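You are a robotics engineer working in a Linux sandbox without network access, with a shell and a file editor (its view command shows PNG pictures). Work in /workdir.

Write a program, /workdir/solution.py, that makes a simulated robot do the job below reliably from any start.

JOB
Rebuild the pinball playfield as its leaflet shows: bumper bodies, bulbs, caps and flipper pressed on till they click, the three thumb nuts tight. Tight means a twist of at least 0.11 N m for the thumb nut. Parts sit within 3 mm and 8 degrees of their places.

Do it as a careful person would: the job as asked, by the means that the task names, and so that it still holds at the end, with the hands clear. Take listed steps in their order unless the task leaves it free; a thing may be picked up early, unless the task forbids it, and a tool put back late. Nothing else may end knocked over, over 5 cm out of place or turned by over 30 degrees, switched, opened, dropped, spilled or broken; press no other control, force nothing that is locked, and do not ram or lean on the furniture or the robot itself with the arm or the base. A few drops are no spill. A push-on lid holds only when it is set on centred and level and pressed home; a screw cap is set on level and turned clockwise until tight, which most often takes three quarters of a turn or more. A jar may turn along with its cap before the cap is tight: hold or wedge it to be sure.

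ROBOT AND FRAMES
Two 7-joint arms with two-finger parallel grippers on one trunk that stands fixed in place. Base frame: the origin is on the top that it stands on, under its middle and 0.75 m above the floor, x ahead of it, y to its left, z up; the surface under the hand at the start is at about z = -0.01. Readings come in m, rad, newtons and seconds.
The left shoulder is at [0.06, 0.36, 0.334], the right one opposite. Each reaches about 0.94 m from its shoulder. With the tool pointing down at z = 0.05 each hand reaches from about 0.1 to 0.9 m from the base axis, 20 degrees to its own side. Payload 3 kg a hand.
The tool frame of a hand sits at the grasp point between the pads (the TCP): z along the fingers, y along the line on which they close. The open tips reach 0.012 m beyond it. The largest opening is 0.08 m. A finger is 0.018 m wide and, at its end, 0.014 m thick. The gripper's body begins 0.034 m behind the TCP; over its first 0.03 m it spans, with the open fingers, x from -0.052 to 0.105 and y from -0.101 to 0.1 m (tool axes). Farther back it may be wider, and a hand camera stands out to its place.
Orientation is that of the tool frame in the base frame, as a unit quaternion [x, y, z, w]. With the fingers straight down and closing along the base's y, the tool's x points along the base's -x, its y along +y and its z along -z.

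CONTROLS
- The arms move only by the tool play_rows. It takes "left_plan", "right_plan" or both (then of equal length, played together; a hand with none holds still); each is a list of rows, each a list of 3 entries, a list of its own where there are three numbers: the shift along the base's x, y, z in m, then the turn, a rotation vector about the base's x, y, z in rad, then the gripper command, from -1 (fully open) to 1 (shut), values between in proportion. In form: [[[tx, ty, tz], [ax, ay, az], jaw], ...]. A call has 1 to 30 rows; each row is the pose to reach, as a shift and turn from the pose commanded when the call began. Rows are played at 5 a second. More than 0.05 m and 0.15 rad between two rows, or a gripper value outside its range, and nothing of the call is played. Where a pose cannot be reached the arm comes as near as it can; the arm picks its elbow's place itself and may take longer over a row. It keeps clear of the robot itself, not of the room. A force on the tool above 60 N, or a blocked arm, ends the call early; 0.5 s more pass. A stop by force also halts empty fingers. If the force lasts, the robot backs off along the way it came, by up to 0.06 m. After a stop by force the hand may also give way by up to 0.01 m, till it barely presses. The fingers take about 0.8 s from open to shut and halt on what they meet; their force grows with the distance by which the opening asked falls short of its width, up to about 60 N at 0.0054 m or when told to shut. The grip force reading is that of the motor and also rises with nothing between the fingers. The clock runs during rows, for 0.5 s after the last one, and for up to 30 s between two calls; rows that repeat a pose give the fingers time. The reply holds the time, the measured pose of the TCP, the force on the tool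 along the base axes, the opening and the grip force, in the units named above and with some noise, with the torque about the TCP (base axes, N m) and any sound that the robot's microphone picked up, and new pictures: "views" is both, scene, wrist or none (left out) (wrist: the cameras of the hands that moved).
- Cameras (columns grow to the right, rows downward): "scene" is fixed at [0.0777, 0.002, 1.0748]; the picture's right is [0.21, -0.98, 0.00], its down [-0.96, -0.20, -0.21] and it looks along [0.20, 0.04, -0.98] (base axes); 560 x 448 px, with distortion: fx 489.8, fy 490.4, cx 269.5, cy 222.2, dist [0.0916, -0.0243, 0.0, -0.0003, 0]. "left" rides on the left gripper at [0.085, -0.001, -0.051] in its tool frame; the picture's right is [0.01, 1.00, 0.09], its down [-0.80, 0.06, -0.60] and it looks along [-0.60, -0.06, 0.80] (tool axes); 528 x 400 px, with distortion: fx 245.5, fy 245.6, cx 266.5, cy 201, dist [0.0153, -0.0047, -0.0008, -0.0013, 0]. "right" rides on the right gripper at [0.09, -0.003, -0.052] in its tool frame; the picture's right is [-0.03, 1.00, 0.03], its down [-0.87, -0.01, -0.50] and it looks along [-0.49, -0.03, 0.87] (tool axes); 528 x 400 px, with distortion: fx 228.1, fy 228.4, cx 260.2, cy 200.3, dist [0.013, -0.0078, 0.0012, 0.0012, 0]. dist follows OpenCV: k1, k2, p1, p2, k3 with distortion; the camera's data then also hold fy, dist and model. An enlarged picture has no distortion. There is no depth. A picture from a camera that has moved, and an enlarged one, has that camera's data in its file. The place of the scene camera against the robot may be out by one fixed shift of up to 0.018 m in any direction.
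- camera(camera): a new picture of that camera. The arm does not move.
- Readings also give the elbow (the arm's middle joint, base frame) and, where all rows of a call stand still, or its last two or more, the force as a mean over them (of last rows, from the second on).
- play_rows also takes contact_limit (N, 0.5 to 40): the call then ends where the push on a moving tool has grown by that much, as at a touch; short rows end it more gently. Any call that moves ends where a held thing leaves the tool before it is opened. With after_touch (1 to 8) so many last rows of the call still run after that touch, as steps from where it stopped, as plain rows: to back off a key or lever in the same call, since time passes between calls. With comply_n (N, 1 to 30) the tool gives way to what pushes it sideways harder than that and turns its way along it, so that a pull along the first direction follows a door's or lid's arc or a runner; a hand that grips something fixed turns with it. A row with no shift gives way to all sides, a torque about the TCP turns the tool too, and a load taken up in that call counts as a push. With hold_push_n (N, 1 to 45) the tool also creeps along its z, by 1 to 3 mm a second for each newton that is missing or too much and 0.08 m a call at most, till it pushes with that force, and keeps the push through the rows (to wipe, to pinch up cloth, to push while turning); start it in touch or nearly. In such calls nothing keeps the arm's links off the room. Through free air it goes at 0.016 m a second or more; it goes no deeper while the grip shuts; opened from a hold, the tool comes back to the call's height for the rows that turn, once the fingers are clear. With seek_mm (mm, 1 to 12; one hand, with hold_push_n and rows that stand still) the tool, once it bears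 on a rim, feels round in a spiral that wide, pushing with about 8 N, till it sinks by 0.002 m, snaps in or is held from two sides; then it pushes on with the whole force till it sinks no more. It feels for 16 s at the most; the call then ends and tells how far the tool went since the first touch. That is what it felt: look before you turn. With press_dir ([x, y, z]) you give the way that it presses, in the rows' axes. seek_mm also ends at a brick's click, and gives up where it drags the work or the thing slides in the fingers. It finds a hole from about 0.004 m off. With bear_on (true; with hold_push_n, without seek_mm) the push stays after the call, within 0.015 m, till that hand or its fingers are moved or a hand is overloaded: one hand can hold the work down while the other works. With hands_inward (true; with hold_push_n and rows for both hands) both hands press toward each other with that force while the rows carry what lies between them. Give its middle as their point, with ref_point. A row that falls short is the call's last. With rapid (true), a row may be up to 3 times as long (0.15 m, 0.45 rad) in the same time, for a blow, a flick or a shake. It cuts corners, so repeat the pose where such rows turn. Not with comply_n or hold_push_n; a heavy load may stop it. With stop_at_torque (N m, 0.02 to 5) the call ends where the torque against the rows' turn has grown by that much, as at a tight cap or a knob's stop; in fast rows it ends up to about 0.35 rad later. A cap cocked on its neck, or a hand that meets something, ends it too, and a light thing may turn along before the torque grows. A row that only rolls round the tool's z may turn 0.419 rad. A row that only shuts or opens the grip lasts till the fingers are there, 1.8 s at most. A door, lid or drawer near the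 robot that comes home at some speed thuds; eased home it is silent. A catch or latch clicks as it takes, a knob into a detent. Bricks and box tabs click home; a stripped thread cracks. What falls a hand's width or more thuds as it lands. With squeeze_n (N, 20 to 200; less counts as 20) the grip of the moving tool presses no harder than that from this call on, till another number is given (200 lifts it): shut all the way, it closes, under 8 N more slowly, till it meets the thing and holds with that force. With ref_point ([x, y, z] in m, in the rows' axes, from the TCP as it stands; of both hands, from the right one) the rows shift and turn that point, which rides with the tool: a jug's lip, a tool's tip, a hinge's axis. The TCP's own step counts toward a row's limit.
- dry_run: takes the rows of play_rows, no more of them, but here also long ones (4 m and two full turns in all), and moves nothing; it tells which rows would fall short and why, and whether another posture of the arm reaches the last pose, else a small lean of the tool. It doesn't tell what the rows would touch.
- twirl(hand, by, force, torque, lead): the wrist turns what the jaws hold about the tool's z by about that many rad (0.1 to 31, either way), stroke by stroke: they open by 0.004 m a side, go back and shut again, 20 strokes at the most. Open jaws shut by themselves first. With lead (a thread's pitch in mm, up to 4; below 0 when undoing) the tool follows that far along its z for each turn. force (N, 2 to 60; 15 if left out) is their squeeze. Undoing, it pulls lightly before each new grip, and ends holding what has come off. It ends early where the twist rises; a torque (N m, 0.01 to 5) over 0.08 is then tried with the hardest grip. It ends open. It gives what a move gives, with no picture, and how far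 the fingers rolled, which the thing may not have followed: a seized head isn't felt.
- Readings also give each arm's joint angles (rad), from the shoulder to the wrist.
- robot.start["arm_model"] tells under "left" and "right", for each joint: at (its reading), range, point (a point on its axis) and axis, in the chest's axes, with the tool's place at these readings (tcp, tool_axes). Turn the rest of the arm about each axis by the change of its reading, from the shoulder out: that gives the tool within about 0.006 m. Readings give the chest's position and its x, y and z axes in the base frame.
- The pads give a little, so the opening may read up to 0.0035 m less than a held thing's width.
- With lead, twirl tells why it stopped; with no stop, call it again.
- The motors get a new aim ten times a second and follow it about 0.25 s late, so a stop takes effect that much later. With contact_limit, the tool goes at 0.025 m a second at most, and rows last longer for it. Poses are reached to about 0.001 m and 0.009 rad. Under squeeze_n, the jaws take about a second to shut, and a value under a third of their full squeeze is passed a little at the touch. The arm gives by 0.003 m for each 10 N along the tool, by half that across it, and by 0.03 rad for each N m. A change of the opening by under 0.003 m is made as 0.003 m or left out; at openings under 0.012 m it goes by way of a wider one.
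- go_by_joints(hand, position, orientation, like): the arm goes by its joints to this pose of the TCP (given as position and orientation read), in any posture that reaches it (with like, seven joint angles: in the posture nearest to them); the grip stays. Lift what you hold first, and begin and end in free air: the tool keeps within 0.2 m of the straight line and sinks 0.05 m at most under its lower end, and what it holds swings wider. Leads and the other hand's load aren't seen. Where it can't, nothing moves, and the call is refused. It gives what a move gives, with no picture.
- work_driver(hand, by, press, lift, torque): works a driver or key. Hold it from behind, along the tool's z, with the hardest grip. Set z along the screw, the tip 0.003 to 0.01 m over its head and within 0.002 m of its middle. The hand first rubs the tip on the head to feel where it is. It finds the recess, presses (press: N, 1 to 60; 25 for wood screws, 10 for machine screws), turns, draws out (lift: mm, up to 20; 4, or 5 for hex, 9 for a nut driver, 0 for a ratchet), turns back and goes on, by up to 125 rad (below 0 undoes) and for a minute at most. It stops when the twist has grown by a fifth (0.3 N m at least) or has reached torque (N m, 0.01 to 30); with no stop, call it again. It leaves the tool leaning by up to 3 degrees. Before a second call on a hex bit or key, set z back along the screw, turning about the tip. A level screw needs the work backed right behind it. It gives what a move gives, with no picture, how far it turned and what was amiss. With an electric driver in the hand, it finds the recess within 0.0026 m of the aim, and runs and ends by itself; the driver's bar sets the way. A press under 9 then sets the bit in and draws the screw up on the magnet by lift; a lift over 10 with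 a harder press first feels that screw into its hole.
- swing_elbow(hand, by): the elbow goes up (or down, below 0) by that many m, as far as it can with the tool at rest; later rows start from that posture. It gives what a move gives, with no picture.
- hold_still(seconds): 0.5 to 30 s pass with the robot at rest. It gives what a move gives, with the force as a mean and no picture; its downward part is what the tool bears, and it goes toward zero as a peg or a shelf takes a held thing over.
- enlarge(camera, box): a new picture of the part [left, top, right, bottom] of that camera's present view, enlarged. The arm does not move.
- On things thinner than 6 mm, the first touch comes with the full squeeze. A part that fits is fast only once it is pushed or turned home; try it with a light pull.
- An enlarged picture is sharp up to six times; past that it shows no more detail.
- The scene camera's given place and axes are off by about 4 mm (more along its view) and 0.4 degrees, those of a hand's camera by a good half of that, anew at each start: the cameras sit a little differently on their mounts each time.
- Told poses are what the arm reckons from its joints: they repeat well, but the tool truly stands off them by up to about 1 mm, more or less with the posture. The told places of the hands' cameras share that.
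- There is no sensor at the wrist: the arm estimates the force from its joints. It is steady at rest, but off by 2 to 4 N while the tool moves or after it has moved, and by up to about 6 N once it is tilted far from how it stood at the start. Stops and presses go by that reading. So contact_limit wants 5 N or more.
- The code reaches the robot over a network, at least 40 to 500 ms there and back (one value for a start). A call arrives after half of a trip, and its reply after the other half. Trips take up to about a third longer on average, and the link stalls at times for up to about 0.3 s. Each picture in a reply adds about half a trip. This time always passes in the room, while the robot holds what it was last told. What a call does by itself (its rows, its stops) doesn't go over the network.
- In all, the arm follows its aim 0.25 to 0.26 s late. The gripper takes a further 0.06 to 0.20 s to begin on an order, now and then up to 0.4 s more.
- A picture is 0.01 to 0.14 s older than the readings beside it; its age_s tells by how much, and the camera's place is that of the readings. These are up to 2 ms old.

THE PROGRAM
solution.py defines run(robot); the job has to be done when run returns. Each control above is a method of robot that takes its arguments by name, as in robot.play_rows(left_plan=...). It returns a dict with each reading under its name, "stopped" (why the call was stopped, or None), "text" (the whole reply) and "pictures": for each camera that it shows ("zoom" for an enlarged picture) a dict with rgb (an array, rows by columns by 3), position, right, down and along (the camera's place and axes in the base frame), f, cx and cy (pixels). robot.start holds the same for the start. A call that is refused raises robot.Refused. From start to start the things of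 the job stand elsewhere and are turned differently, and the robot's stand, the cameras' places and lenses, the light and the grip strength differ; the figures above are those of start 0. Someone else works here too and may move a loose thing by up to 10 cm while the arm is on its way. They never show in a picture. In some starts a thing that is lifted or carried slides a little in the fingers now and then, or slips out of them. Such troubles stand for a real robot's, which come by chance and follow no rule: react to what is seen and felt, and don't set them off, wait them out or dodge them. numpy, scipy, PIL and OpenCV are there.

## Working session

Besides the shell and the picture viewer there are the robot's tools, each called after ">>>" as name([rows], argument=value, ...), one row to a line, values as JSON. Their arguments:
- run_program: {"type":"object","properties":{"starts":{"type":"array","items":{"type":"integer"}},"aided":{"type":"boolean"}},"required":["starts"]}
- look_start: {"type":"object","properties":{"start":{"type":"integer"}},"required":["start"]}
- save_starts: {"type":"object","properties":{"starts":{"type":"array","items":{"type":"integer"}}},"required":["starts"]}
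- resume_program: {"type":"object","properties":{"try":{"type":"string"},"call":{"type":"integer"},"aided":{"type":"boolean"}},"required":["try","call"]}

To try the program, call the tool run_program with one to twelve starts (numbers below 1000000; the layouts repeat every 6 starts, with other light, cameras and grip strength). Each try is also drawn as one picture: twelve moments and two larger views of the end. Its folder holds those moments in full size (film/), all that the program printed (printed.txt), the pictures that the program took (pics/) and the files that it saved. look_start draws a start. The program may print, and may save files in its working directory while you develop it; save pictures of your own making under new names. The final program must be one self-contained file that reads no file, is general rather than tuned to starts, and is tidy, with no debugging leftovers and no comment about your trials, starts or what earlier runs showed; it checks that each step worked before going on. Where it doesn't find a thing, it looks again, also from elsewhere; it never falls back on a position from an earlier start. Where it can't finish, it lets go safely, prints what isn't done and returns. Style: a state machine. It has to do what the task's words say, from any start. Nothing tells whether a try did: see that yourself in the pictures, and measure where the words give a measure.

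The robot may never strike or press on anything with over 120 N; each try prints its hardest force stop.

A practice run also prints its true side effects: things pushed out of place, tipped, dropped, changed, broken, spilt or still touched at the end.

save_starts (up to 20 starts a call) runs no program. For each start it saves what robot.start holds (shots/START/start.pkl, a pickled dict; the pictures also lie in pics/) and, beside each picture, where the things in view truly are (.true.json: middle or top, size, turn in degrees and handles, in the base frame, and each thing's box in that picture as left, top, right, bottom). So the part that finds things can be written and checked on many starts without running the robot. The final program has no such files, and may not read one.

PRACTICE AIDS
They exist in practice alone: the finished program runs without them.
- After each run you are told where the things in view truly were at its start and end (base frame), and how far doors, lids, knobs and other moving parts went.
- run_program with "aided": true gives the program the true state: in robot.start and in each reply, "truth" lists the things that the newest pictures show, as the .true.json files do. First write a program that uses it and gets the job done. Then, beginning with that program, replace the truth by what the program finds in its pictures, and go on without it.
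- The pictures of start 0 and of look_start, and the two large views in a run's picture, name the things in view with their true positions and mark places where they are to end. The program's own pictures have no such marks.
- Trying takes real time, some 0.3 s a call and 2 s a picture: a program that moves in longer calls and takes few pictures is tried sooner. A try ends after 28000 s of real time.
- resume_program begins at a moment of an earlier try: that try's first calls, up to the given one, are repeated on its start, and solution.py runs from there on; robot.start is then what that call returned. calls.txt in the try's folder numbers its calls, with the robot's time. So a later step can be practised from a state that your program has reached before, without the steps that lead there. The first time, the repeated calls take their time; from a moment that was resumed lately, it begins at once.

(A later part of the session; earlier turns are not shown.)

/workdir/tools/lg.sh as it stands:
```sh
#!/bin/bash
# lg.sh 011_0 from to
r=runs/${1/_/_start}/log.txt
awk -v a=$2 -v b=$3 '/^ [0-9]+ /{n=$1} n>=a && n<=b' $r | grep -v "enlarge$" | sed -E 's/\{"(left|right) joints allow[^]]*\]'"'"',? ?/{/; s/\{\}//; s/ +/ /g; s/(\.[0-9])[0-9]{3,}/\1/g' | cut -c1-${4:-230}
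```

>>> run_program(starts=[29,30,31,32,33,34,35,36,37,38,39,40])

```text
start 29: the program ran to its end; ended at 1475 s after 706 calls; force stops 0; side effects: none; picture: runs/023_start29/film.png
truly, at the start (base frame, m): bumper skirt middle [0.339, 0.216, -0.002], turned -80.0 degrees; bumper ring middle [0.516, -0.202, 0.027], turned -94.0 degrees; bumper skirt middle [0.254, 0.333, -0.002], turned -112.0 degrees; bumper ring middle [0.509, -0.299, 0.027], turned -94.0 degrees; green post middle [0.202, 0.254, 0.004], turned 98.0 degrees; green post middle [0.176, 0.153, 0.004], turned 63.0 degrees; green post middle [0.231, 0.184, 0.004], turned 71.0 degrees; slingshot shield middle [0.302, -0.201, 0.002], turned -89.0 degrees; purple target middle [0.428, -0.293, 0.021], turned -94.0 degrees; red bumper body middle [0.444, 0.23, 0.011], turned 75.0 degrees; white bulb middle [0.437, -0.17, 0.014], turned 86.0 degrees; red bumper cap middle [0.525, 0.203, 0.003], turned 94.0 degrees; blue bumper body middle [0.448, 0.316, 0.011], turned 78.0 degrees; white bulb middle [0.434, -0.218, 0.014], turned 86.0 degrees; blue bumper cap middle [0.535, 0.319, 0.003], turned 89.0 degrees; thumb nut middle [0.262, -0.079, -0.003], turned 59.0 degrees
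truly, at the end (base frame, m): bumper skirt middle [0.436, 0.092, 0.041], turned -94.0 degrees; bumper ring middle [0.436, 0.092, 0.037], turned -94.0 degrees; bumper skirt middle [0.44, -0.008, 0.041], turned -94.0 degrees; bumper ring middle [0.439, -0.008, 0.037], turned -93.0 degrees; green post middle [0.303, -0.055, 0.047], turned 96.0 degrees; green post middle [0.39, -0.101, 0.047], turned 41.0 degrees; slingshot shield middle [0.347, -0.079, 0.063], turned -94.0 degrees; red bumper body middle [0.436, 0.091, 0.069], turned 59.0 degrees; red bumper cap middle [0.436, 0.091, 0.096], turned 80.0 degrees; blue bumper body middle [0.44, -0.008, 0.069], turned 31.0 degrees; blue bumper cap middle [0.44, -0.008, 0.096], turned 43.0 degrees; thumb nut middle [0.303, -0.055, 0.072], turned 89.0 degrees; thumb nut middle [0.39, -0.101, 0.072], turned 103.0 degrees; thumb nut middle [0.321, -0.096, 0.072], turned 87.0 degrees; white flipper middle [0.319, 0.011, 0.046], turned -94.0 degrees; cream wheel middle [0.353, -0.597, 0.009], turned -82.0 degrees
[647] choose: no hand can take the nut
calls 706 t 1474.5 cpu 90

start 30: the program ran to its end; ended at 1447 s after 703 calls; force stops 0; side effects: none; picture: runs/023_start30/film.png
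truly, at the start (base frame, m): bumper skirt middle [0.358, 0.244, -0.003], turned -80.0 degrees; bumper ring middle [0.52, -0.174, 0.023], turned -93.0 degrees; bumper skirt middle [0.3, 0.359, -0.003], turned -139.0 degrees; bumper ring middle [0.515, -0.26, 0.023], turned -93.0 degrees; green post middle [0.169, 0.181, 0.003], turned 95.0 degrees; green post middle [0.249, 0.134, 0.003], turned 88.0 degrees; green post middle [0.207, 0.061, 0.003], turned 57.0 degrees; slingshot shield middle [0.365, -0.18, 0.002], turned -93.0 degrees; purple target middle [0.444, -0.256, 0.017], turned -93.0 degrees; red bumper body middle [0.451, 0.198, 0.009], turned 68.0 degrees; white bulb middle [0.45, -0.146, 0.012], turned 87.0 degrees; red bumper cap middle [0.539, 0.195, 0.001], turned 77.0 degrees; blue bumper body middle [0.442, 0.298, 0.009], turned 66.0 degrees; white bulb middle [0.447, -0.189, 0.012], turned 87.0 degrees; blue bumper cap middle [0.632, 0.329, 0.001], turned 63.0 degrees; thumb nut middle [0.17, -0.008, -0.003], turned 115.0 degrees
truly, at the end (base frame, m): bumper skirt middle [0.439, 0.115, 0.035], turned -93.0 degrees; bumper ring middle [0.439, 0.115, 0.032], turned -94.0 degrees; bumper skirt middle [0.444, 0.027, 0.035], turned -93.0 degrees; bumper ring middle [0.444, 0.027, 0.032], turned -93.0 degrees; green post middle [0.323, -0.018, 0.041], turned 65.0 degrees; green post middle [0.34, -0.054, 0.041], turned 24.0 degrees; slingshot shield middle [0.362, -0.038, 0.055], turned -93.0 degrees; purple target middle [0.457, -0.049, 0.038], turned -92.0 degrees; red bumper body middle [0.439, 0.115, 0.061], turned 67.0 degrees; red bumper cap middle [0.439, 0.115, 0.085], turned 62.0 degrees; blue bumper body middle [0.444, 0.026, 0.061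], turned 37.0 degrees; blue bumper cap middle [0.444, 0.026, 0.085], turned 20.0 degrees; thumb nut middle [0.34, -0.054, 0.063], turned 180.0 degrees; thumb nut middle [0.323, -0.018, 0.063], turned 146.0 degrees; thumb nut middle [0.401, -0.057, 0.063], turned 179.0 degrees; white flipper middle [0.337, 0.041, 0.04], turned -93.0 degrees
[572] grip: the fingers did not get the shield free
calls 703 t 1446.7 cpu 72

start 31: the program ran to its end; ended at 1658 s after 826 calls; force stops 1, the hardest at 66 N; side effects: none; picture: runs/023_start31/film.png
truly, at the start (base frame, m): bumper skirt middle [0.349, 0.254, 0.0], turned -78.0 degrees; bumper ring middle [0.488, -0.178, 0.025], turned -93.0 degrees; bumper skirt middle [0.305, 0.343, 0.0], turned -111.0 degrees; bumper ring middle [0.483, -0.261, 0.025], turned -93.0 degrees; green post middle [0.232, 0.308, 0.006], turned 70.0 degrees; green post middle [0.207, 0.205, 0.006], turned 93.0 degrees; green post middle [0.145, 0.066, 0.006], turned 121.0 degrees; slingshot shield middle [0.313, -0.135, 0.002], turned -102.0 degrees; purple target middle [0.414, -0.257, 0.02], turned -93.0 degrees; red bumper body middle [0.427, 0.22, 0.012], turned 106.0 degrees; white bulb middle [0.42, -0.15, 0.015], turned 87.0 degrees; red bumper cap middle [0.517, 0.236, 0.004], turned 82.0 degrees; blue bumper body middle [0.434, 0.335, 0.012], turned 74.0 degrees; white bulb middle [0.417, -0.192, 0.015], turned 87.0 degrees; blue bumper cap middle [0.587, 0.342, 0.004], turned 87.0 degrees; thumb nut middle [0.246, -0.013, 0.0], turned 123.0 degrees
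truly, at the end (base frame, m): bumper skirt middle [0.411, 0.11, 0.038], turned -94.0 degrees; bumper ring middle [0.41, 0.111, 0.035], turned -94.0 degrees; bumper skirt middle [0.415, 0.025, 0.038], turned -94.0 degrees; bumper ring middle [0.415, 0.025, 0.035], turned -94.0 degrees; green post middle [0.297, -0.018, 0.043], turned 10.0 degrees; green post middle [0.313, -0.054, 0.043], turned 63.0 degrees; slingshot shield middle [0.335, -0.037, 0.057], turned -94.0 degrees; purple target middle [0.427, -0.049, 0.041], turned -94.0 degrees; red bumper body middle [0.41, 0.11, 0.062], turned 91.0 degrees; red bumper cap middle [0.41, 0.11, 0.085], turned 53.0 degrees; blue bumper body middle [0.415, 0.024, 0.062], turned 26.0 degrees; blue bumper cap middle [0.415, 0.024, 0.085], turned 47.0 degrees; thumb nut middle [0.296, -0.018, 0.065], turned -64.0 degrees; thumb nut middle [0.313, -0.054, 0.065], turned -91.0 degrees; thumb nut middle [0.372, -0.057, 0.065], turned -24.0 degrees; white flipper middle [0.31, 0.04, 0.042], turned -94.0 degrees
[87] carry: the skirt has slipped out of the fingers
[140] carry: the skirt has slipped out of the fingers
[474] insert: the target stopped 4 mm above its place
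[484] align: the target has slipped out of the fingers
solution.py:1209: UserWarning: Gimbal lock detected. Setting third angle to zero since it is not possible to uniquely determine all angles.
  fits = [fit_shape(shape, [view], start, spread, max(1.5, shape.radius / 20), blockers, least=least)
calls 826 t 1658.0 cpu 114

start 32: the program ran to its end; ended at 318 s after 180 calls; force stops 0; side effects: none; picture: runs/023_start32/film.png
truly, at the start (base frame, m): bumper skirt middle [0.267, 0.253, 0.006], turned -59.0 degrees; bumper ring middle [0.534, -0.113, 0.034], turned -79.0 degrees; bumper skirt middle [0.187, 0.358, 0.006], turned -146.0 degrees; bumper ring middle [0.551, -0.206, 0.034], turned -79.0 degrees; green post middle [0.152, 0.215, 0.012], turned 69.0 degrees; green post middle [0.184, 0.076, 0.012], turned 74.0 degrees; green post middle [0.141, 0.116, 0.012], turned 96.0 degrees; slingshot shield middle [0.37, -0.163, 0.011], turned -76.0 degrees; purple target middle [0.474, -0.22, 0.028], turned -79.0 degrees; red bumper body middle [0.355, 0.27, 0.019], turned 117.0 degrees; white bulb middle [0.452, -0.102, 0.022], turned 101.0 degrees; red bumper cap middle [0.444, 0.298, 0.01], turned 95.0 degrees; blue bumper body middle [0.338, 0.378, 0.019], turned 91.0 degrees; white bulb middle [0.461, -0.148, 0.022], turned 101.0 degrees; blue bumper cap middle [0.442, 0.428, 0.01], turned 77.0 degrees; white flipper middle [0.36, -0.249, 0.01], turned -5.0 degrees
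truly, at the end (base frame, m): bumper skirt middle [0.383, 0.15, 0.047], turned -79.0 degrees; bumper ring middle [0.534, -0.113, 0.034], turned -79.0 degrees; bumper skirt middle [0.503, 0.12, 0.006], turned -80.0 degrees; bumper ring middle [0.551, -0.206, 0.034], turned -79.0 degrees; green post middle [0.152, 0.215, 0.012], turned 69.0 degrees; green post middle [0.184, 0.076, 0.012], turned 74.0 degrees; green post middle [0.141, 0.116, 0.012], turned 96.0 degrees; slingshot shield middle [0.37, -0.163, 0.011], turned -76.0 degrees; purple target middle [0.474, -0.22, 0.028], turned -79.0 degrees; red bumper body middle [0.355, 0.27, 0.019], turned 117.0 degrees; red bumper cap middle [0.444, 0.298, 0.01], turned 95.0 degrees; blue bumper body middle [0.338, 0.378, 0.019], turned 91.0 degrees; white bulb middle [0.461, -0.148, 0.022], turned 101.0 degrees; blue bumper cap middle [0.442, 0.428, 0.01], turned 77.0 degrees; white flipper middle [0.36, -0.249, 0.01], turned -5.0 degrees; cream wheel middle [0.479, -0.535, 0.017], turned -67.0 degrees
[87] approach: the skirt is not where it was
[149] change_grip: there is no room to set the skirt down
[162] insert: the skirt stopped 8 mm above its place
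[164] change_grip: there is no room to set the skirt down
[165] change_grip: there is no room to set the skirt down
[166] change_grip: there is no room to set the skirt down
[167] change_grip: there is no room to set the skirt down
[168] change_grip: there is no room to set the skirt down
[169] change_grip: there is no room to set the skirt down
[170] change_grip: there is no room to set the skirt down
[171] change_grip: there is no room to set the skirt down
[172] change_grip: there is no room to set the skirt down
[173] change_grip: there is no room to set the skirt down
[174] change_grip: there is no room to set the skirt down
[175] change_grip: there is no room to set the skirt down
[176] change_grip: there is no room to set the skirt down
[180] not done: yellow skirt at (17, 52)
calls 180 t 318.2 cpu 62

start 33: the program ran to its end; ended at 1615 s after 684 calls; force stops 0; side effects: none; picture: runs/023_start33/film.png
truly, at the start (base frame, m): bumper skirt middle [0.384, 0.201, -0.001], turned -78.0 degrees; bumper ring middle [0.498, -0.227, 0.025], turned -100.0 degrees; bumper skirt middle [0.333, 0.341, -0.001], turned -123.0 degrees; bumper ring middle [0.483, -0.315, 0.025], turned -100.0 degrees; green post middle [0.237, 0.167, 0.005], turned 103.0 degrees; green post middle [0.233, 0.077, 0.005], turned 89.0 degrees; green post middle [0.273, 0.134, 0.005], turned 56.0 degrees; slingshot shield middle [0.339, -0.216, 0.004], turned -100.0 degrees; purple target middle [0.41, -0.302, 0.02], turned -100.0 degrees; red bumper body middle [0.484, 0.203, 0.011], turned 90.0 degrees; white bulb middle [0.429, -0.191, 0.014], turned 80.0 degrees; red bumper cap middle [0.563, 0.157, 0.003], turned 78.0 degrees; blue bumper body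 middle [0.498, 0.27, 0.011], turned 84.0 degrees; white bulb middle [0.422, -0.235, 0.014], turned 80.0 degrees; blue bumper cap middle [0.602, 0.299, 0.003], turned 105.0 degrees; thumb nut middle [0.188, 0.005, -0.001], turned 90.0 degrees
truly, at the end (base frame, m): bumper skirt middle [0.45, 0.069, 0.038], turned -100.0 degrees; bumper ring middle [0.45, 0.069, 0.035], turned -100.0 degrees; bumper skirt middle [0.444, -0.021, 0.038], turned -100.0 degrees; bumper ring middle [0.444, -0.021, 0.035], turned -100.0 degrees; green post middle [0.391, -0.103, 0.044], turned 59.0 degrees; green post middle [0.315, -0.052, 0.044], turned 59.0 degrees; slingshot shield middle [0.354, -0.077, 0.059], turned -99.0 degrees; purple target middle [0.449, -0.1, 0.041], turned -101.0 degrees; red bumper body middle [0.449, 0.069, 0.064], turned 77.0 degrees; red bumper cap middle [0.449, 0.069, 0.089], turned 62.0 degrees; blue bumper body middle [0.444, -0.021, 0.064], turned 52.0 degrees; blue bumper cap middle [0.444, -0.021, 0.089], turned 60.0 degrees; thumb nut middle [0.391, -0.102, 0.067], turned -86.0 degrees; thumb nut middle [0.315, -0.052, 0.067], turned -53.0 degrees; thumb nut middle [0.329, -0.091, 0.067], turned -98.0 degrees; white flipper middle [0.336, 0.007, 0.043], turned -100.0 degrees
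calls 684 t 1614.4 cpu 70

start 34: the program ran to its end; ended at 1449 s after 694 calls; force stops 0; side effects: none; picture: runs/023_start34/film.png
truly, at the start (base frame, m): bumper skirt middle [0.331, 0.252, -0.002], turned -63.0 degrees; bumper ring middle [0.506, -0.158, 0.025], turned -91.0 degrees; bumper skirt middle [0.295, 0.397, -0.002], turned -126.0 degrees; bumper ring middle [0.504, -0.248, 0.025], turned -91.0 degrees; green post middle [0.235, 0.284, 0.004], turned 109.0 degrees; green post middle [0.219, 0.109, 0.004], turned 54.0 degrees; green post middle [0.146, 0.111, 0.004], turned 114.0 degrees; slingshot shield middle [0.344, -0.17, 0.003], turned -91.0 degrees; purple target middle [0.429, -0.246, 0.02], turned -91.0 degrees; red bumper body middle [0.415, 0.236, 0.011], turned 84.0 degrees; white bulb middle [0.432, -0.132, 0.014], turned 89.0 degrees; red bumper cap middle [0.491, 0.27, 0.003], turned 97.0 degrees; blue bumper body middle [0.43, 0.36, 0.011], turned 104.0 degrees; white bulb middle [0.431, -0.176, 0.014], turned 89.0 degrees; blue bumper cap middle [0.528, 0.384, 0.003], turned 108.0 degrees; thumb nut middle [0.198, -0.056, -0.002], turned 120.0 degrees
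truly, at the end (base frame, m): bumper skirt middle [0.415, 0.129, 0.038], turned -91.0 degrees; bumper ring middle [0.415, 0.129, 0.035], turned -91.0 degrees; bumper skirt middle [0.423, 0.037, 0.038], turned 88.0 degrees; bumper ring middle [0.423, 0.036, 0.035], turned -91.0 degrees; green post middle [0.298, -0.012, 0.044], turned 81.0 degrees; green post middle [0.317, -0.05, 0.044], turned 84.0 degrees; slingshot shield middle [0.339, -0.032, 0.059], turned -92.0 degrees; purple target middle [0.439, -0.041, 0.041], turned -93.0 degrees; red bumper body middle [0.415, 0.129, 0.065], turned 79.0 degrees; red bumper cap middle [0.415, 0.129, 0.09], turned 83.0 degrees; blue bumper body middle [0.423, 0.037, 0.065], turned 59.0 degrees; blue bumper cap middle [0.423, 0.037, 0.09], turned 63.0 degrees; thumb nut middle [0.381, -0.052, 0.068], turned 174.0 degrees; thumb nut middle [0.298, -0.013, 0.068], turned 90.0 degrees; thumb nut middle [0.317, -0.05, 0.068], turned 149.0 degrees; white flipper middle [0.31, 0.049, 0.043], turned -91.0 degrees
[83] approach: the skirt is not where it was
calls 694 t 1449.5 cpu 74

start 35: the program ran to its end; ended at 1699 s after 710 calls; force stops 0; side effects: none; picture: runs/023_start35/film.png
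truly, at the start (base frame, m): bumper skirt middle [0.339, 0.216, -0.002], turned -80.0 degrees; bumper ring middle [0.516, -0.202, 0.027], turned -94.0 degrees; bumper skirt middle [0.254, 0.333, -0.002], turned -112.0 degrees; bumper ring middle [0.509, -0.299, 0.027], turned -94.0 degrees; green post middle [0.202, 0.254, 0.004], turned 98.0 degrees; green post middle [0.176, 0.153, 0.004], turned 63.0 degrees; green post middle [0.231, 0.184, 0.004], turned 71.0 degrees; slingshot shield middle [0.302, -0.201, 0.002], turned -89.0 degrees; purple target middle [0.428, -0.293, 0.021], turned -94.0 degrees; red bumper body middle [0.444, 0.23, 0.011], turned 75.0 degrees; white bulb middle [0.437, -0.17, 0.014], turned 86.0 degrees; red bumper cap middle [0.525, 0.203, 0.003], turned 94.0 degrees; blue bumper body middle [0.448, 0.316, 0.011], turned 78.0 degrees; white bulb middle [0.434, -0.218, 0.014], turned 86.0 degrees; blue bumper cap middle [0.535, 0.319, 0.003], turned 89.0 degrees; thumb nut middle [0.262, -0.079, -0.003], turned 59.0 degrees
truly, at the end (base frame, m): bumper skirt middle [0.436, 0.091, 0.041], turned -94.0 degrees; bumper ring middle [0.436, 0.092, 0.037], turned -94.0 degrees; bumper skirt middle [0.44, -0.007, 0.041], turned -94.0 degrees; bumper ring middle [0.44, -0.008, 0.037], turned -94.0 degrees; green post middle [0.303, -0.054, 0.047], turned 47.0 degrees; green post middle [0.39, -0.101, 0.047], turned 40.0 degrees; slingshot shield middle [0.347, -0.078, 0.063], turned -94.0 degrees; purple target middle [0.453, -0.093, 0.044], turned -94.0 degrees; red bumper body middle [0.436, 0.091, 0.069], turned 58.0 degrees; red bumper cap middle [0.436, 0.091, 0.096], turned 79.0 degrees; blue bumper body middle [0.44, -0.008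, 0.069], turned 32.0 degrees; blue bumper cap middle [0.44, -0.008, 0.096], turned 44.0 degrees; thumb nut middle [0.303, -0.055, 0.072], turned 71.0 degrees; thumb nut middle [0.39, -0.101, 0.072], turned 100.0 degrees; thumb nut middle [0.321, -0.096, 0.072], turned 90.0 degrees; white flipper middle [0.319, 0.011, 0.046], turned -94.0 degrees
[616] approach: the nut is not where it was
calls 710 t 1699.1 cpu 86

start 36: the program ran to its end; ended at 1710 s after 697 calls; force stops 0; side effects: none; picture: runs/023_start36/film.png
truly, at the start (base frame, m): bumper skirt middle [0.358, 0.244, -0.003], turned -80.0 degrees; bumper ring middle [0.52, -0.174, 0.023], turned -93.0 degrees; bumper skirt middle [0.3, 0.359, -0.003], turned -139.0 degrees; bumper ring middle [0.515, -0.26, 0.023], turned -93.0 degrees; green post middle [0.169, 0.181, 0.003], turned 95.0 degrees; green post middle [0.249, 0.134, 0.003], turned 88.0 degrees; green post middle [0.207, 0.061, 0.003], turned 57.0 degrees; slingshot shield middle [0.365, -0.18, 0.002], turned -93.0 degrees; purple target middle [0.444, -0.256, 0.017], turned -93.0 degrees; red bumper body middle [0.451, 0.198, 0.009], turned 68.0 degrees; white bulb middle [0.45, -0.146, 0.012], turned 87.0 degrees; red bumper cap middle [0.539, 0.195, 0.001], turned 77.0 degrees; blue bumper body middle [0.442, 0.298, 0.009], turned 66.0 degrees; white bulb middle [0.447, -0.189, 0.012], turned 87.0 degrees; blue bumper cap middle [0.632, 0.329, 0.001], turned 63.0 degrees; thumb nut middle [0.244, -0.072, -0.003], turned 121.0 degrees
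truly, at the end (base frame, m): bumper skirt middle [0.439, 0.114, 0.035], turned -94.0 degrees; bumper ring middle [0.439, 0.115, 0.032], turned -93.0 degrees; bumper skirt middle [0.444, 0.026, 0.035], turned -93.0 degrees; bumper ring middle [0.444, 0.026, 0.032], turned -93.0 degrees; green post middle [0.323, -0.018, 0.041], turned 65.0 degrees; green post middle [0.34, -0.055, 0.041], turned 62.0 degrees; green post middle [0.402, -0.058, 0.041], turned 28.0 degrees; slingshot shield middle [0.363, -0.038, 0.055], turned -93.0 degrees; purple target middle [0.457, -0.049, 0.038], turned -93.0 degrees; red bumper body middle [0.439, 0.115, 0.061], turned 55.0 degrees; red bumper cap middle [0.439, 0.115, 0.085], turned 63.0 degrees; blue bumper body middle [0.444, 0.026, 0.061], turned 30.0 degrees; blue bumper cap middle [0.444, 0.026, 0.085], turned 18.0 degrees; thumb nut middle [0.401, -0.057, 0.063], turned 178.0 degrees; thumb nut middle [0.323, -0.018, 0.063], turned 143.0 degrees; thumb nut middle [0.34, -0.054, 0.063], turned 163.0 degrees
[238] approach: the body is not where it was
calls 697 t 1710.3 cpu 75

start 37: the program ran to its end; ended at 1623 s after 763 calls; force stops 0; side effects: none; picture: runs/023_start37/film.png
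truly, at the start (base frame, m): bumper skirt middle [0.349, 0.254, 0.0], turned -78.0 degrees; bumper ring middle [0.488, -0.178, 0.025], turned -93.0 degrees; bumper skirt middle [0.305, 0.343, 0.0], turned -111.0 degrees; bumper ring middle [0.483, -0.261, 0.025], turned -93.0 degrees; green post middle [0.232, 0.308, 0.006], turned 70.0 degrees; green post middle [0.207, 0.205, 0.006], turned 93.0 degrees; green post middle [0.145, 0.066, 0.006], turned 121.0 degrees; slingshot shield middle [0.313, -0.135, 0.002], turned -102.0 degrees; purple target middle [0.414, -0.257, 0.02], turned -93.0 degrees; red bumper body middle [0.427, 0.22, 0.012], turned 106.0 degrees; white bulb middle [0.42, -0.15, 0.015], turned 87.0 degrees; red bumper cap middle [0.517, 0.236, 0.004], turned 82.0 degrees; blue bumper body middle [0.434, 0.335, 0.012], turned 74.0 degrees; white bulb middle [0.417, -0.192, 0.015], turned 87.0 degrees; blue bumper cap middle [0.587, 0.342, 0.004], turned 87.0 degrees; thumb nut middle [0.246, -0.013, 0.0], turned 123.0 degrees
truly, at the end (base frame, m): bumper skirt middle [0.41, 0.111, 0.038], turned -93.0 degrees; bumper ring middle [0.411, 0.111, 0.035], turned -93.0 degrees; bumper skirt middle [0.414, 0.025, 0.038], turned -93.0 degrees; bumper ring middle [0.414, 0.025, 0.035], turned -93.0 degrees; green post middle [0.297, -0.017, 0.043], turned 27.0 degrees; green post middle [0.313, -0.054, 0.043], turned 64.0 degrees; green post middle [0.373, -0.057, 0.043], turned 78.0 degrees; slingshot shield middle [0.334, -0.038, 0.057], turned -94.0 degrees; purple target middle [0.427, -0.049, 0.041], turned -94.0 degrees; red bumper body middle [0.41, 0.11, 0.062], turned 107.0 degrees; red bumper cap middle [0.41, 0.11, 0.085], turned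 51.0 degrees; blue bumper body middle [0.415, 0.024, 0.062], turned 28.0 degrees; blue bumper cap middle [0.415, 0.024, 0.085], turned 43.0 degrees; thumb nut middle [0.296, -0.018, 0.065], turned -61.0 degrees; thumb nut middle [0.313, -0.054, 0.065], turned -86.0 degrees; thumb nut middle [0.372, -0.057, 0.065], turned -45.0 degrees
[104] approach: the skirt is not where it was
calls 763 t 1623.2 cpu 87

start 38: the program ran to its end; ended at 1325 s after 686 calls; force stops 0; side effects: none; picture: runs/023_start38/film.png
truly, at the start (base frame, m): bumper skirt middle [0.267, 0.252, 0.006], turned -59.0 degrees; bumper ring middle [0.534, -0.114, 0.034], turned -79.0 degrees; bumper skirt middle [0.188, 0.357, 0.006], turned -146.0 degrees; bumper ring middle [0.551, -0.206, 0.034], turned -79.0 degrees; green post middle [0.152, 0.214, 0.012], turned 69.0 degrees; green post middle [0.184, 0.076, 0.012], turned 74.0 degrees; green post middle [0.141, 0.115, 0.012], turned 96.0 degrees; slingshot shield middle [0.37, -0.163, 0.011], turned -76.0 degrees; purple target middle [0.474, -0.221, 0.028], turned -79.0 degrees; red bumper body middle [0.355, 0.27, 0.019], turned 117.0 degrees; red bumper cap middle [0.444, 0.297, 0.01], turned 95.0 degrees; blue bumper body middle [0.339, 0.378, 0.019], turned 91.0 degrees; blue bumper cap middle [0.443, 0.428, 0.01], turned 77.0 degrees; thumb nut middle [0.233, -0.085, 0.005], turned 126.0 degrees; thumb nut middle [0.199, -0.047, 0.005], turned 104.0 degrees; thumb nut middle [0.245, -0.215, 0.005], turned 128.0 degrees
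truly, at the end (base frame, m): bumper skirt middle [0.383, 0.15, 0.047], turned -79.0 degrees; bumper ring middle [0.383, 0.15, 0.044], turned -80.0 degrees; bumper skirt middle [0.412, 0.057, 0.047], turned 101.0 degrees; bumper ring middle [0.411, 0.057, 0.044], turned -79.0 degrees; green post middle [0.294, -0.022, 0.054], turned 52.0 degrees; green post middle [0.322, -0.056, 0.054], turned 67.0 degrees; slingshot shield middle [0.34, -0.032, 0.069], turned -79.0 degrees; purple target middle [0.445, -0.02, 0.051], turned -80.0 degrees; red bumper cap middle [0.383, 0.15, 0.101], turned 63.0 degrees; blue bumper cap middle [0.411, 0.057, 0.101], turned 31.0 degrees; thumb nut middle [0.294, -0.022, 0.078], turned 89.0 degrees; thumb nut middle [0.387, -0.043, 0.078], turned 86.0 degrees; thumb nut middle [0.322, -0.056, 0.078], turned 106.0 degrees; white flipper middle [0.293, 0.045, 0.053], turned -80.0 degrees; cream wheel middle [0.479, -0.535, 0.017], turned -67.0 degrees; thrust bearing middle [0.327, -0.536, 0.003], turned 101.0 degrees
calls 686 t 1325.1 cpu 81

start 39: the program ran to its end; ended at 1458 s after 695 calls; force stops 0; side effects: none; picture: runs/023_start39/film.png
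truly, at the start (base frame, m): bumper skirt middle [0.384, 0.201, -0.001], turned -78.0 degrees; bumper ring middle [0.498, -0.227, 0.025], turned -100.0 degrees; bumper skirt middle [0.333, 0.341, -0.001], turned -123.0 degrees; bumper ring middle [0.483, -0.315, 0.025], turned -100.0 degrees; green post middle [0.237, 0.167, 0.005], turned 103.0 degrees; green post middle [0.233, 0.077, 0.005], turned 89.0 degrees; green post middle [0.273, 0.134, 0.005], turned 56.0 degrees; slingshot shield middle [0.339, -0.216, 0.004], turned -100.0 degrees; purple target middle [0.41, -0.302, 0.02], turned -100.0 degrees; red bumper body middle [0.484, 0.203, 0.011], turned 90.0 degrees; white bulb middle [0.429, -0.191, 0.014], turned 80.0 degrees; red bumper cap middle [0.563, 0.157, 0.003], turned 78.0 degrees; blue bumper body middle [0.498, 0.27, 0.011], turned 84.0 degrees; white bulb middle [0.422, -0.235, 0.014], turned 80.0 degrees; blue bumper cap middle [0.602, 0.299, 0.003], turned 105.0 degrees; thumb nut middle [0.188, 0.005, -0.001], turned 90.0 degrees
truly, at the end (base frame, m): bumper skirt middle [0.449, 0.069, 0.038], turned -99.0 degrees; bumper ring middle [0.45, 0.069, 0.035], turned -99.0 degrees; bumper skirt middle [0.444, -0.022, 0.038], turned -100.0 degrees; bumper ring middle [0.444, -0.022, 0.035], turned -100.0 degrees; green post middle [0.391, -0.102, 0.044], turned 57.0 degrees; green post middle [0.315, -0.052, 0.044], turned 55.0 degrees; slingshot shield middle [0.353, -0.077, 0.059], turned -100.0 degrees; purple target middle [0.449, -0.1, 0.041], turned -100.0 degrees; red bumper body middle [0.449, 0.069, 0.064], turned 79.0 degrees; red bumper cap middle [0.449, 0.069, 0.089], turned 56.0 degrees; blue bumper body middle [0.444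, -0.021, 0.064], turned 55.0 degrees; blue bumper cap middle [0.444, -0.021, 0.089], turned 58.0 degrees; thumb nut middle [0.391, -0.102, 0.067], turned -80.0 degrees; thumb nut middle [0.315, -0.052, 0.067], turned -37.0 degrees; thumb nut middle [0.329, -0.091, 0.067], turned -104.0 degrees; white flipper middle [0.336, 0.007, 0.043], turned -100.0 degrees
calls 695 t 1457.6 cpu 74

start 40: the program ran to its end; ended at 1598 s after 705 calls; force stops 0; side effects: none; picture: runs/023_start40/film.png
truly, at the start (base frame, m): bumper skirt middle [0.331, 0.252, -0.002], turned -63.0 degrees; bumper ring middle [0.506, -0.158, 0.025], turned -91.0 degrees; bumper skirt middle [0.295, 0.397, -0.002], turned -126.0 degrees; bumper ring middle [0.504, -0.248, 0.025], turned -91.0 degrees; green post middle [0.235, 0.284, 0.004], turned 109.0 degrees; green post middle [0.219, 0.109, 0.004], turned 54.0 degrees; slingshot shield middle [0.344, -0.17, 0.003], turned -91.0 degrees; purple target middle [0.429, -0.246, 0.02], turned -91.0 degrees; red bumper body middle [0.415, 0.236, 0.011], turned 84.0 degrees; white bulb middle [0.432, -0.132, 0.014], turned 89.0 degrees; red bumper cap middle [0.491, 0.27, 0.003], turned 97.0 degrees; blue bumper body middle [0.43, 0.36, 0.011], turned 104.0 degrees; white bulb middle [0.431, -0.176, 0.014], turned 89.0 degrees; blue bumper cap middle [0.528, 0.384, 0.003], turned 108.0 degrees; thumb nut middle [0.198, -0.056, -0.002], turned 120.0 degrees; thumb nut middle [0.238, 0.014, -0.002], turned 89.0 degrees
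truly, at the end (base frame, m): bumper skirt middle [0.415, 0.129, 0.038], turned -91.0 degrees; bumper ring middle [0.414, 0.129, 0.035], turned -91.0 degrees; bumper skirt middle [0.423, 0.037, 0.038], turned 88.0 degrees; bumper ring middle [0.423, 0.037, 0.035], turned -92.0 degrees; green post middle [0.298, -0.013, 0.044], turned 80.0 degrees; green post middle [0.381, -0.052, 0.044], turned 24.0 degrees; green post middle [0.317, -0.05, 0.044], turned 83.0 degrees; slingshot shield middle [0.339, -0.033, 0.059], turned -92.0 degrees; purple target middle [0.439, -0.042, 0.041], turned -91.0 degrees; red bumper body middle [0.415, 0.129, 0.065], turned 84.0 degrees; red bumper cap middle [0.415, 0.129, 0.09], turned 66.0 degrees; blue bumper body middle [0.423, 0.037, 0.065], turned 59.0 degrees; blue bumper cap middle [0.423, 0.037, 0.09], turned 63.0 degrees; thumb nut middle [0.381, -0.052, 0.068], turned -176.0 degrees; thumb nut middle [0.298, -0.013, 0.068], turned 117.0 degrees; thumb nut middle [0.317, -0.05, 0.068], turned 156.0 degrees
[431] approach: the flipper is not where it was
calls 705 t 1597.8 cpu 79
```

```bash
cd /workdir; tools/lg.sh 023_32 82 180 210 | grep -vE "dry every" | awk '/find_lost_part/{skip=1} /== choose/{skip=0} !skip' | head -120
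```

```text
 fit#49 cap 0.99 [442.65 427.87 -2.01 -77.02 0.04 0.03] d [-0.98 1.65 -0.15 0.05 -0.03 2.5 ]
 missing []
== choose yellow skirt at (-75, 42) (after call 82)
 plan 4.7 right MOUNT [266.74 252.48 19.05 31.24 0. -0. ] [383.38 149.49 61. 10.48 -0. 0. ] cpu 5.5
== approach yellow skirt at (-75, 42) (after call 83)
 84 t136.7 play_ r (15, [-39.2, -7.7, -113.6]) P [266.6, 252.5, 147.3] F [-1.0, -1.4, 0.4] w 44.0 {'head pan, tilt': '[0.052, 1.1]'} 
 fit#50 skirt 0.93 [266.65 252.67 -2.03 -58.68 0.05 -0.22] d [ 2.39 -2.22 -0.17 -0.07 0.21 0.07]
 86 t140.0 play_ r (10, [0.1, 0.2, -113.1]) P [266.1, 253.1, 34.0] F [-1.0, -0.7, 0.6] w 44.0 {'head pan, tilt': '[0.052, 1.1]'} 
 fit#51 skirt 0.08 [273.82 251.64 -1.81 -58.35 -0.02 0.11] d [ 1.34 0.09 0.05 0.04 -0.1 0.41]
!! approach: the skirt is not where it was
== recover yellow skirt at (-75, 42) (after call 87)
 88 t144.3 play_ r (15, [0.0, 0.0, 112.5]) P [266.4, 252.5, 147.2] F [0.4, 2.1, -0.9] w 44.0 {'head pan, tilt': '[0.052, 1.1]'} 
== look_again yellow skirt at (-75, 42) (after call 88)
 89 dry right hand would fall short: row 3, 4, 5, 6 (row 3: the arm would meet the other arm; short by 0.013 m and 0.087 rad; another posture of the arm reaches the last pose)
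 91 t147.2 play_ r (6, [58.7, 29.7, 112.5]) P [325.2, 282.4, 259.7] F [0.2, -2.0, 0.7] w 80.0 {'head pan, tilt': '[0.052, 1.1]'} 
 fit#52 skirt 0.06 [268.17 254.82 -2.04 -58.23 0.05 -0.2 ] d [ 0.85 0.81 -0.01 0. -0.02 0.45]
 fit#53 body 0.94 [354.63 269.78 -1.93 -80.51 -0.05 -0.02] d [-0.04 0.03 -0.07 -0.05 0.01 -0. ]
== choose yellow skirt at (-75, 42) (after call 93)
== choose yellow skirt at (-75, 42) (after call 104)
 plan 5.3 right MOUNT [273.17 302.9 19.05 32.15 0. -0. ] [383.38 149.49 61. 10.48 -0. 0. ] cpu 5.0
== approach yellow skirt at (-75, 42) (after call 105)
 106 t173.6 play_ r (11, [-64.4, 25.6, -29.6]) P [272.8, 302.3, 146.0] F [-0.3, -0.5, -1.2] w 44.0 {'head pan, tilt': '[0.052, 1.1]'} 
 fit#67 skirt 0.92 [273.5 302.71 -1.9 -57.86 0.04 -0.18] d [ 0.35 -0.18 -0.03 -0.06 0.17 -0.01]
 108 t176.9 play_ r (10, [0.8, 0.4, -111.7]) P [273.7, 303.0, 35.1] F [-0.8, 1.1, 0.6] w 44.0 {'head pan, tilt': '[0.052, 1.1]'} 
 fit#68 skirt 0.94 [273.73 303.33 -1.66 -57.8 -0.01 -0.12] d [-0.78 -3.93 0.2 -0.08 0.1 0.04]
 110 t178.4 play_ r (1, [0.1, 0.4, -7.6]) P [273.7, 303.3, 27.2] F [-1.3, -0.9, 1.2] w 44.0 {'head pan, tilt': '[0.052, 1.1]'} 
== grip yellow skirt at (-75, 42) (after call 110)
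 111 t179.5 play_ r (2, [0.1, 0.1, -7.9]) {'contact_limit': 9} P [274.2, 303.3, 19.7] F [0.4, -1.2, -0.1] w 44.0 {'head pan, tilt': '[0.052, 1.1]'} 
 112 t181.6 play_ r (2, [0.0, 0.0, 0.0]) {'squeeze_n': 200} P [274.1, 303.3, 19.7] F [0.2, -1.2, -0.1] w 28.8 {'head pan, tilt': '[0.052, 1.1]'} 
 113 t183.2 play_ r (4, [0.0, 0.0, 18.0]) {'contact_limit': 40} P [273.7, 303.4, 36.8] F [0.0, -0.6, 0.5] w 28.8 {'head pan, tilt': '[0.052, 1.1]'} 
 114 t184.1 play_ r (1, [0.0, 0.0, 0.0]) P [273.7, 303.4, 36.8] F [0.1, -0.6, 0.4] w 28.8 {'head pan, tilt': '[0.052, 1.1]'} 
== carry yellow skirt at (-75, 42) (after call 114)
 115 t186.9 play_ r (10, [109.9, -153.9, 119.1]) P [383.3, 149.8, 156.2] F [0.1, 0.5, -1.8] w 28.8 {'head pan, tilt': '[0.052, 1.1]'} 
 fit#69 skirt 0.89 [ -0.12 -0.29 -20.72 -90.48 -0.38 -0.41] d [ 1.62 -0.27 0.55 -0.24 -5.36 -0.39]
 held True [-0.36 -0.26 -0.51 0.14 0.24 0.27]
== align yellow skirt at (-75, 42) (after call 116)
 117 t189.2 play_ r (3, [-0.1, -0.2, -24.9]) P [383.4, 149.9, 131.3] F [1.4, -0.5, 0.8] w 28.8 {'head pan, tilt': '[0.052, 1.1]'} 
 118 t190.7 play_ r (4, [-0.2, -0.3, -12.0]) {'contact_limit': 8} P [383.2, 148.8, 118.9] F [-0.4, -1.3, 0.7] w 28.8 {'head pan, tilt': '[0.052, 1.1]'} 
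 fit#70 skirt 0.88 [ -0.14 -0.3 -20.95 -89.93 -0.37 -0.13] d [-5.06 0.22 3.42 -0.22 0.09 0.14]
 held True [ 0.29 0.03 0.06 0.03 -0.09 0.39]
 fit#71 playfield 0.81 [354.37 64.35 40.04 -79.49 -0.02 -0.02] d [-0.01 0.23 -0.04 -0.03 0.02 0.02]
 121 t193.4 play_ r (2, [0.3, 1.1, -3.7]) P [383.9, 150.3, 115.8] F [-1.4, 0.7, 1.5] w 28.8 {'head pan, tilt': '[0.052, 1.1]'} 
 122 t194.5 play_ r (2, [-0.4, -0.4, -2.6]) P [383.1, 150.3, 113.0] F [0.5, -1.3, 1.2] w 28.8 {'head pan, tilt': '[0.052, 1.1]'} 
 off [-0.33 -0.23 52.1 0.01 -0.33 0.17]
== insert yellow skirt at (-75, 42) (after call 122)
== sink_in yellow skirt at (-75, 42) (after call 122)
 123 t199.1 play_ r (19, [0.0, 0.0, -47.1]) {'contact_limit': 8} P [383.5, 150.4, 65.9] F [-2.4, 0.4, -0.1] w 28.8 {'head pan, tilt': '[0.052, 1.1]'} 
 124 t201.2 play_ r (7, [0.0, 0.0, -7.0]) {'contact_limit': 8} P [384.1, 150.9, 61.6] F [-1.2, -0.1, 4.1] w 28.8 {'head pan, tilt': '[0.052, 1.1]'} 
 125 t203.6 play_ r (8, [0.0, 0.0, 0.0]) {'hold_push_n': 12, 'press_dir': [-0.0, -0.0, -1.0]} P [384.0, 150.7, 61.6] F [1.3, 1.4, 9.3] w 29.0 {'head pan, tilt': '[0.052, 1.1]'} 
 off [-0.62 0.75 0.7 0.01 -0.22 0.18]
 126 t204.6 play_ r (1, [0.0, 0.0, 1.6]) P [384.3, 149.9, 61.5] F [0.2, -3.2, 7.5] w 29.0 {'head pan, tilt': '[0.052, 1.1]'} 
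 127 t205.5 play_ r (1, [0.0, 0.0, 1.0]) P [384.3, 149.9, 61.5] F [0.3, -3.3, 8.2] w 28.8 {'head pan, tilt': '[0.052, 1.1]'} 
 128 t206.5 play_ r (1, [0.0, 0.0, 1.3]) P [383.8, 150.0, 61.4] F [1.9, -2.5, 4.8] w 29.0 {'head pan, tilt': '[0.052, 1.1]'} 
 129 t207.8 play_ r (2, [0.0, 0.0, 0.0]) P [383.6, 150.0, 60.0] F [1.2, -2.2, -0.9] w 37.0 {'head pan, tilt': '[0.052, 1.1]'} 
 130 t209.2 play_ r (3, [0.0, 0.0, 25.0]) P [383.2, 149.6, 85.1] F [0.2, -0.3, 0.1] w 37.0 {'head pan, tilt': '[0.052, 1.1]'} 
== verify yellow skirt at (-75, 42) (after call 130)
 fit#72 skirt 0.92 [383.23 150.17 40.07 -78.84 -0.15 -0.17] d [-0.09 0.47 0.08 -0.15 0.12 0.65]
 seated [-0.47 -0.02 0.08 0.65 -0.13 -0.15]
== choose yellow skirt at (17, 52) (after call 131)
 132 dry right hand would fall short: row 7, 8, 9, 10 (row 7: the arm would meet the other arm; short by 0.045 m and 0.401 rad; another posture of the arm reaches the last pose)
 133 dry right hand would fall short: row 8 (row 8: the arm would meet the robot's body; short by 0.034 m and 0.0 rad; another posture of the arm reaches the last pose)
 134 dry right hand would fall short: row 8 (row 8: the arm would meet the robot's body; short by 0.034 m and 0.0 rad; another posture of the arm reaches the last pose)
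 135 dry right hand would fall short: row 7, 8, 9 (row 7: the arm would meet the other arm; short by 0.042 m and 0.349 rad; another posture of the arm reaches the last pose)
 136 dry right hand would fall short: row 7, 8, 9 (row 7: the arm would meet the other arm; short by 0.051 m and 0.506 rad; another posture of the arm reaches the last pose)
 137 t218.6 play_ r (22, [57.4, -687.1, 274.9]) P [440.6, -537.1, 359.8] F [0.8, -0.8, 0.6] w 37.0 {'head pan, tilt': '[0.052, 1.1]'} 
 plan 25.8 left MOUNT [190.96 357.31 19.39 -10.92 54. -0. ] [ 409.42 53.86 61.34 -124.52 54. 0. ] cpu 2.6
== approach yellow skirt at (17, 52) (after call 138)
 139 t222.4 play_ l (12, [-249.0, -180.4, -218.0]) P [191.0, 357.0, 142.6] F [0.0, 0.8, 1.1] w 44.0 {'head pan, tilt': '[0.052, 1.1]'} 
 fit#73 skirt 1.00 [187.52 357.2 -1.91 34.09 0.23 0.08] d [ 0.01 0.34 -0.05 -0.06 0.23 0.01]
 141 t225.6 play_ l (10, [-0.2, -0.4, -108.3]) P [191.2, 357.1, 33.3] F [0.5, -1.9, 0.0] w 44.0 {'head pan, tilt': '[0.052, 1.1]'} 
 fit#74 skirt 0.97 [187.72 357.67 -1.97 34.03 0.24 0.11] d [-0.04 -0.25 -0.11 -0.04 0.26 -0.05]
 143 t227.1 play_ l (1, [-0.2, -0.0, -6.0]) P [190.4, 357.3, 27.4] F [-1.2, -0.9, 0.7] w 44.0 {'head pan, tilt': '[0.052, 1.1]'} 
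== grip yellow skirt at (17, 52) (after call 143)
 144 t228.2 play_ l (2, [0.6, -0.2, -8.1]) {'contact_limit': 9} P [191.5, 357.0, 19.7] F [-0.2, -1.0, -1.0] w 44.0 {'head pan, tilt': '[0.052, 1.1]'} 
 145 t230.1 play_ l (2, [0.0, 0.0, 0.0]) {'squeeze_n': 200} P [191.6, 356.9, 19.5] F [-0.4, 0.0, 1.4] w 29.8 {'head pan, tilt': '[0.052, 1.1]'} 
 146 t231.7 play_ l (4, [0.0, 0.0, 18.0]) {'contact_limit': 40} P [191.5, 356.9, 37.8] F [2.4, -2.0, -0.8] w 29.8 {'head pan, tilt': '[0.052, 1.1]'} 
 147 t232.6 play_ l (1, [0.0, 0.0, 0.0]) P [191.4, 356.8, 37.8] F [2.4, -2.1, -0.7] w 29.8 {'head pan, tilt': '[0.052, 1.1]'} 
== carry yellow skirt at (17, 52) (after call 147)
 148 t237.7 play_ l (21, [217.8, -303.6, 118.2]) P [409.8, 52.8, 155.9] F [-0.2, 0.3, -1.8] w 29.8 {'head pan, tilt': '[0.052, 1.1]'} 
 fit#75 skirt 0.95 [ 15.79 -0.15 -14.32 65.76 -38.71 -53.18] d [ 0.1 -0.19 0.56 -0.06 -7.9 0.39]
 held True [-0.1 -0.19 -0.56 0.06 -7.9 -0.39]
== change_grip yellow skirt at (17, 52) (after call 149)
!! change_grip: there is no room to set the skirt down
== recover yellow skirt at (17, 52) (after call 149)
 150 t240.5 play_ l (1, [0.0, 0.0, 4.0]) P [409.4, 53.2, 160.0] F [-3.0, -2.2, -1.4] w 29.8 {'head pan, tilt': '[0.052, 1.1]'} 
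== carry yellow skirt at (17, 52) (after call 150)
 151 t242.3 play_ l (5, [-0.8, -1.2, -4.8]) P [408.4, 52.0, 155.0] F [-1.5, 0.4, -1.0] w 29.8 {'head pan, tilt': '[0.052, 1.1]'} 
 fit#76 skirt 0.94 [ 16.02 0.2 -14.3 66.29 -39.04 -53.84] d [ 0.2 0.33 -0.05 0.09 -0.6 0.12]
 held True [-0.2 0.33 0.05 -0.09 -0.6 -0.12]
== align yellow skirt at (17, 52) (after call 152)
 153 t244.2 play_ l (2, [-0.1, 0.0, -23.8]) P [408.1, 52.2, 130.7] F [-0.5, -1.5, -1.5] w 29.8 {'head pan, tilt': '[0.052, 1.1]'} 
 154 t245.6 play_ l (3, [0.2, -0.2, -11.5]) {'contact_limit': 8} P [408.5, 52.2, 119.8] F [-0.6, -0.5, -1.8] w 29.8 {'head pan, tilt': '[0.052, 1.1]'} 
 fit#77 skirt 0.97 [ 15.77 0.36 -14.16 66.13 -38.98 -53.84] d [-4.34 -0.65 3.1 0.04 -0.58 -0.04]
 held True [ 0.31 0.17 -0.18 0.05 0.02 0.15]
 fit#78 playfield 0.76 [354.35 64.28 40.31 -79.51 -0.01 -0.01] d [-0.03 0.15 0.22 -0.01 0.01 0.01]
 157 t248.4 play_ l (3, [-0.4, 0.1, -4.7]) P [408.4, 51.7, 115.1] F [-0.5, -0.4, -0.8] w 29.8 {'head pan, tilt': '[0.052, 1.1]'} 
 158 t249.6 play_ l (2, [-0.3, 0.6, -2.0]) P [408.6, 52.5, 113.5] F [-0.4, 1.3, -1.7] w 29.8 {'head pan, tilt': '[0.052, 1.1]'} 
 off [-0.23 0.52 52.79 -0.07 0.5 0.03]
== insert yellow skirt at (17, 52) (after call 158)
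== sink_in yellow skirt at (17, 52) (after call 158)
 159 t254.3 play_ l (20, [0.0, 0.0, -47.8]) {'contact_limit': 8} P [407.9, 52.6, 66.0] F [-0.4, 1.9, 1.8] w 29.8 {'head pan, tilt': '[0.052, 1.1]'} 
 160 t255.8 play_ l (8, [0.0, 0.0, -7.3]) {'contact_limit': 8} P [408.2, 52.6, 65.5] F [-1.5, 1.8, 1.6] w 29.8 {'head pan, tilt': '[0.052, 1.1]'} STOP stopped in row 4 (left hand): contact
 161 t258.2 play_ l (8, [0.0, 0.0, 0.0]) {'hold_push_n': 12, 'press_dir': [-0.0, 0.0, -1.0]} P [408.2, 52.9, 64.9] F [-0.3, 1.2, 12.4] w 29.8 {'head pan, tilt': '[0.052, 1.1]'} 
 162 t275.2 play_ l (8, [0.0, 0.0, 0.0]) {'hold_push_n': 12, 'press_dir': [-0.0, 0.0, -1.0], 'seek_mm': 2.5} P [408.5, 51.3, 68.3] F [-7.9, -0.7, 6.8] w 29.8 {'the left tool went since the first touch': '[0.0, 
 off [0.35 0.35 7.74 0.93 1.94 0.62]
!! insert: the skirt stopped 8 mm above its place
== recover yellow skirt at (17, 52) (after call 162)
 163 t276.1 play_ l (1, [0.0, 0.0, 0.8]) P [408.4, 51.2, 68.5] F [-7.1, -0.4, 4.7] w 29.8 {'head pan, tilt': '[0.052, 1.1]'} 
 164 t279.1 play_ l (11, [0.0, 0.0, 87.9]) P [410.6, 53.0, 156.2] F [-0.4, -0.5, -0.4] w 29.8 {'head pan, tilt': '[0.052, 1.1]'} 
== change_grip yellow skirt at (17, 52) (after call 164)
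!! change_grip: there is no room to set the skirt down
== recover yellow skirt at (17, 52) (after call 164)
 165 t281.4 play_ l (1, [0.0, 0.0, 0.5]) P [410.7, 53.1, 156.8] F [0.9, -0.7, -0.6] w 29.8 {'head pan, tilt': '[0.052, 1.1]'} 
== change_grip yellow skirt at (17, 52) (after call 165)
!! change_grip: there is no room to set the skirt down
== recover yellow skirt at (17, 52) (after call 165)
 166 t283.5 play_ l (1, [0.0, 0.0, 0.0]) P [410.7, 53.1, 156.7] F [0.9, -0.7, -0.7] w 29.8 {'head pan, tilt': '[0.052, 1.1]'} 
== change_grip yellow skirt at (17, 52) (after call 166)
!! change_grip: there is no room to set the skirt down
== recover yellow skirt at (17, 52) (after call 166)
```

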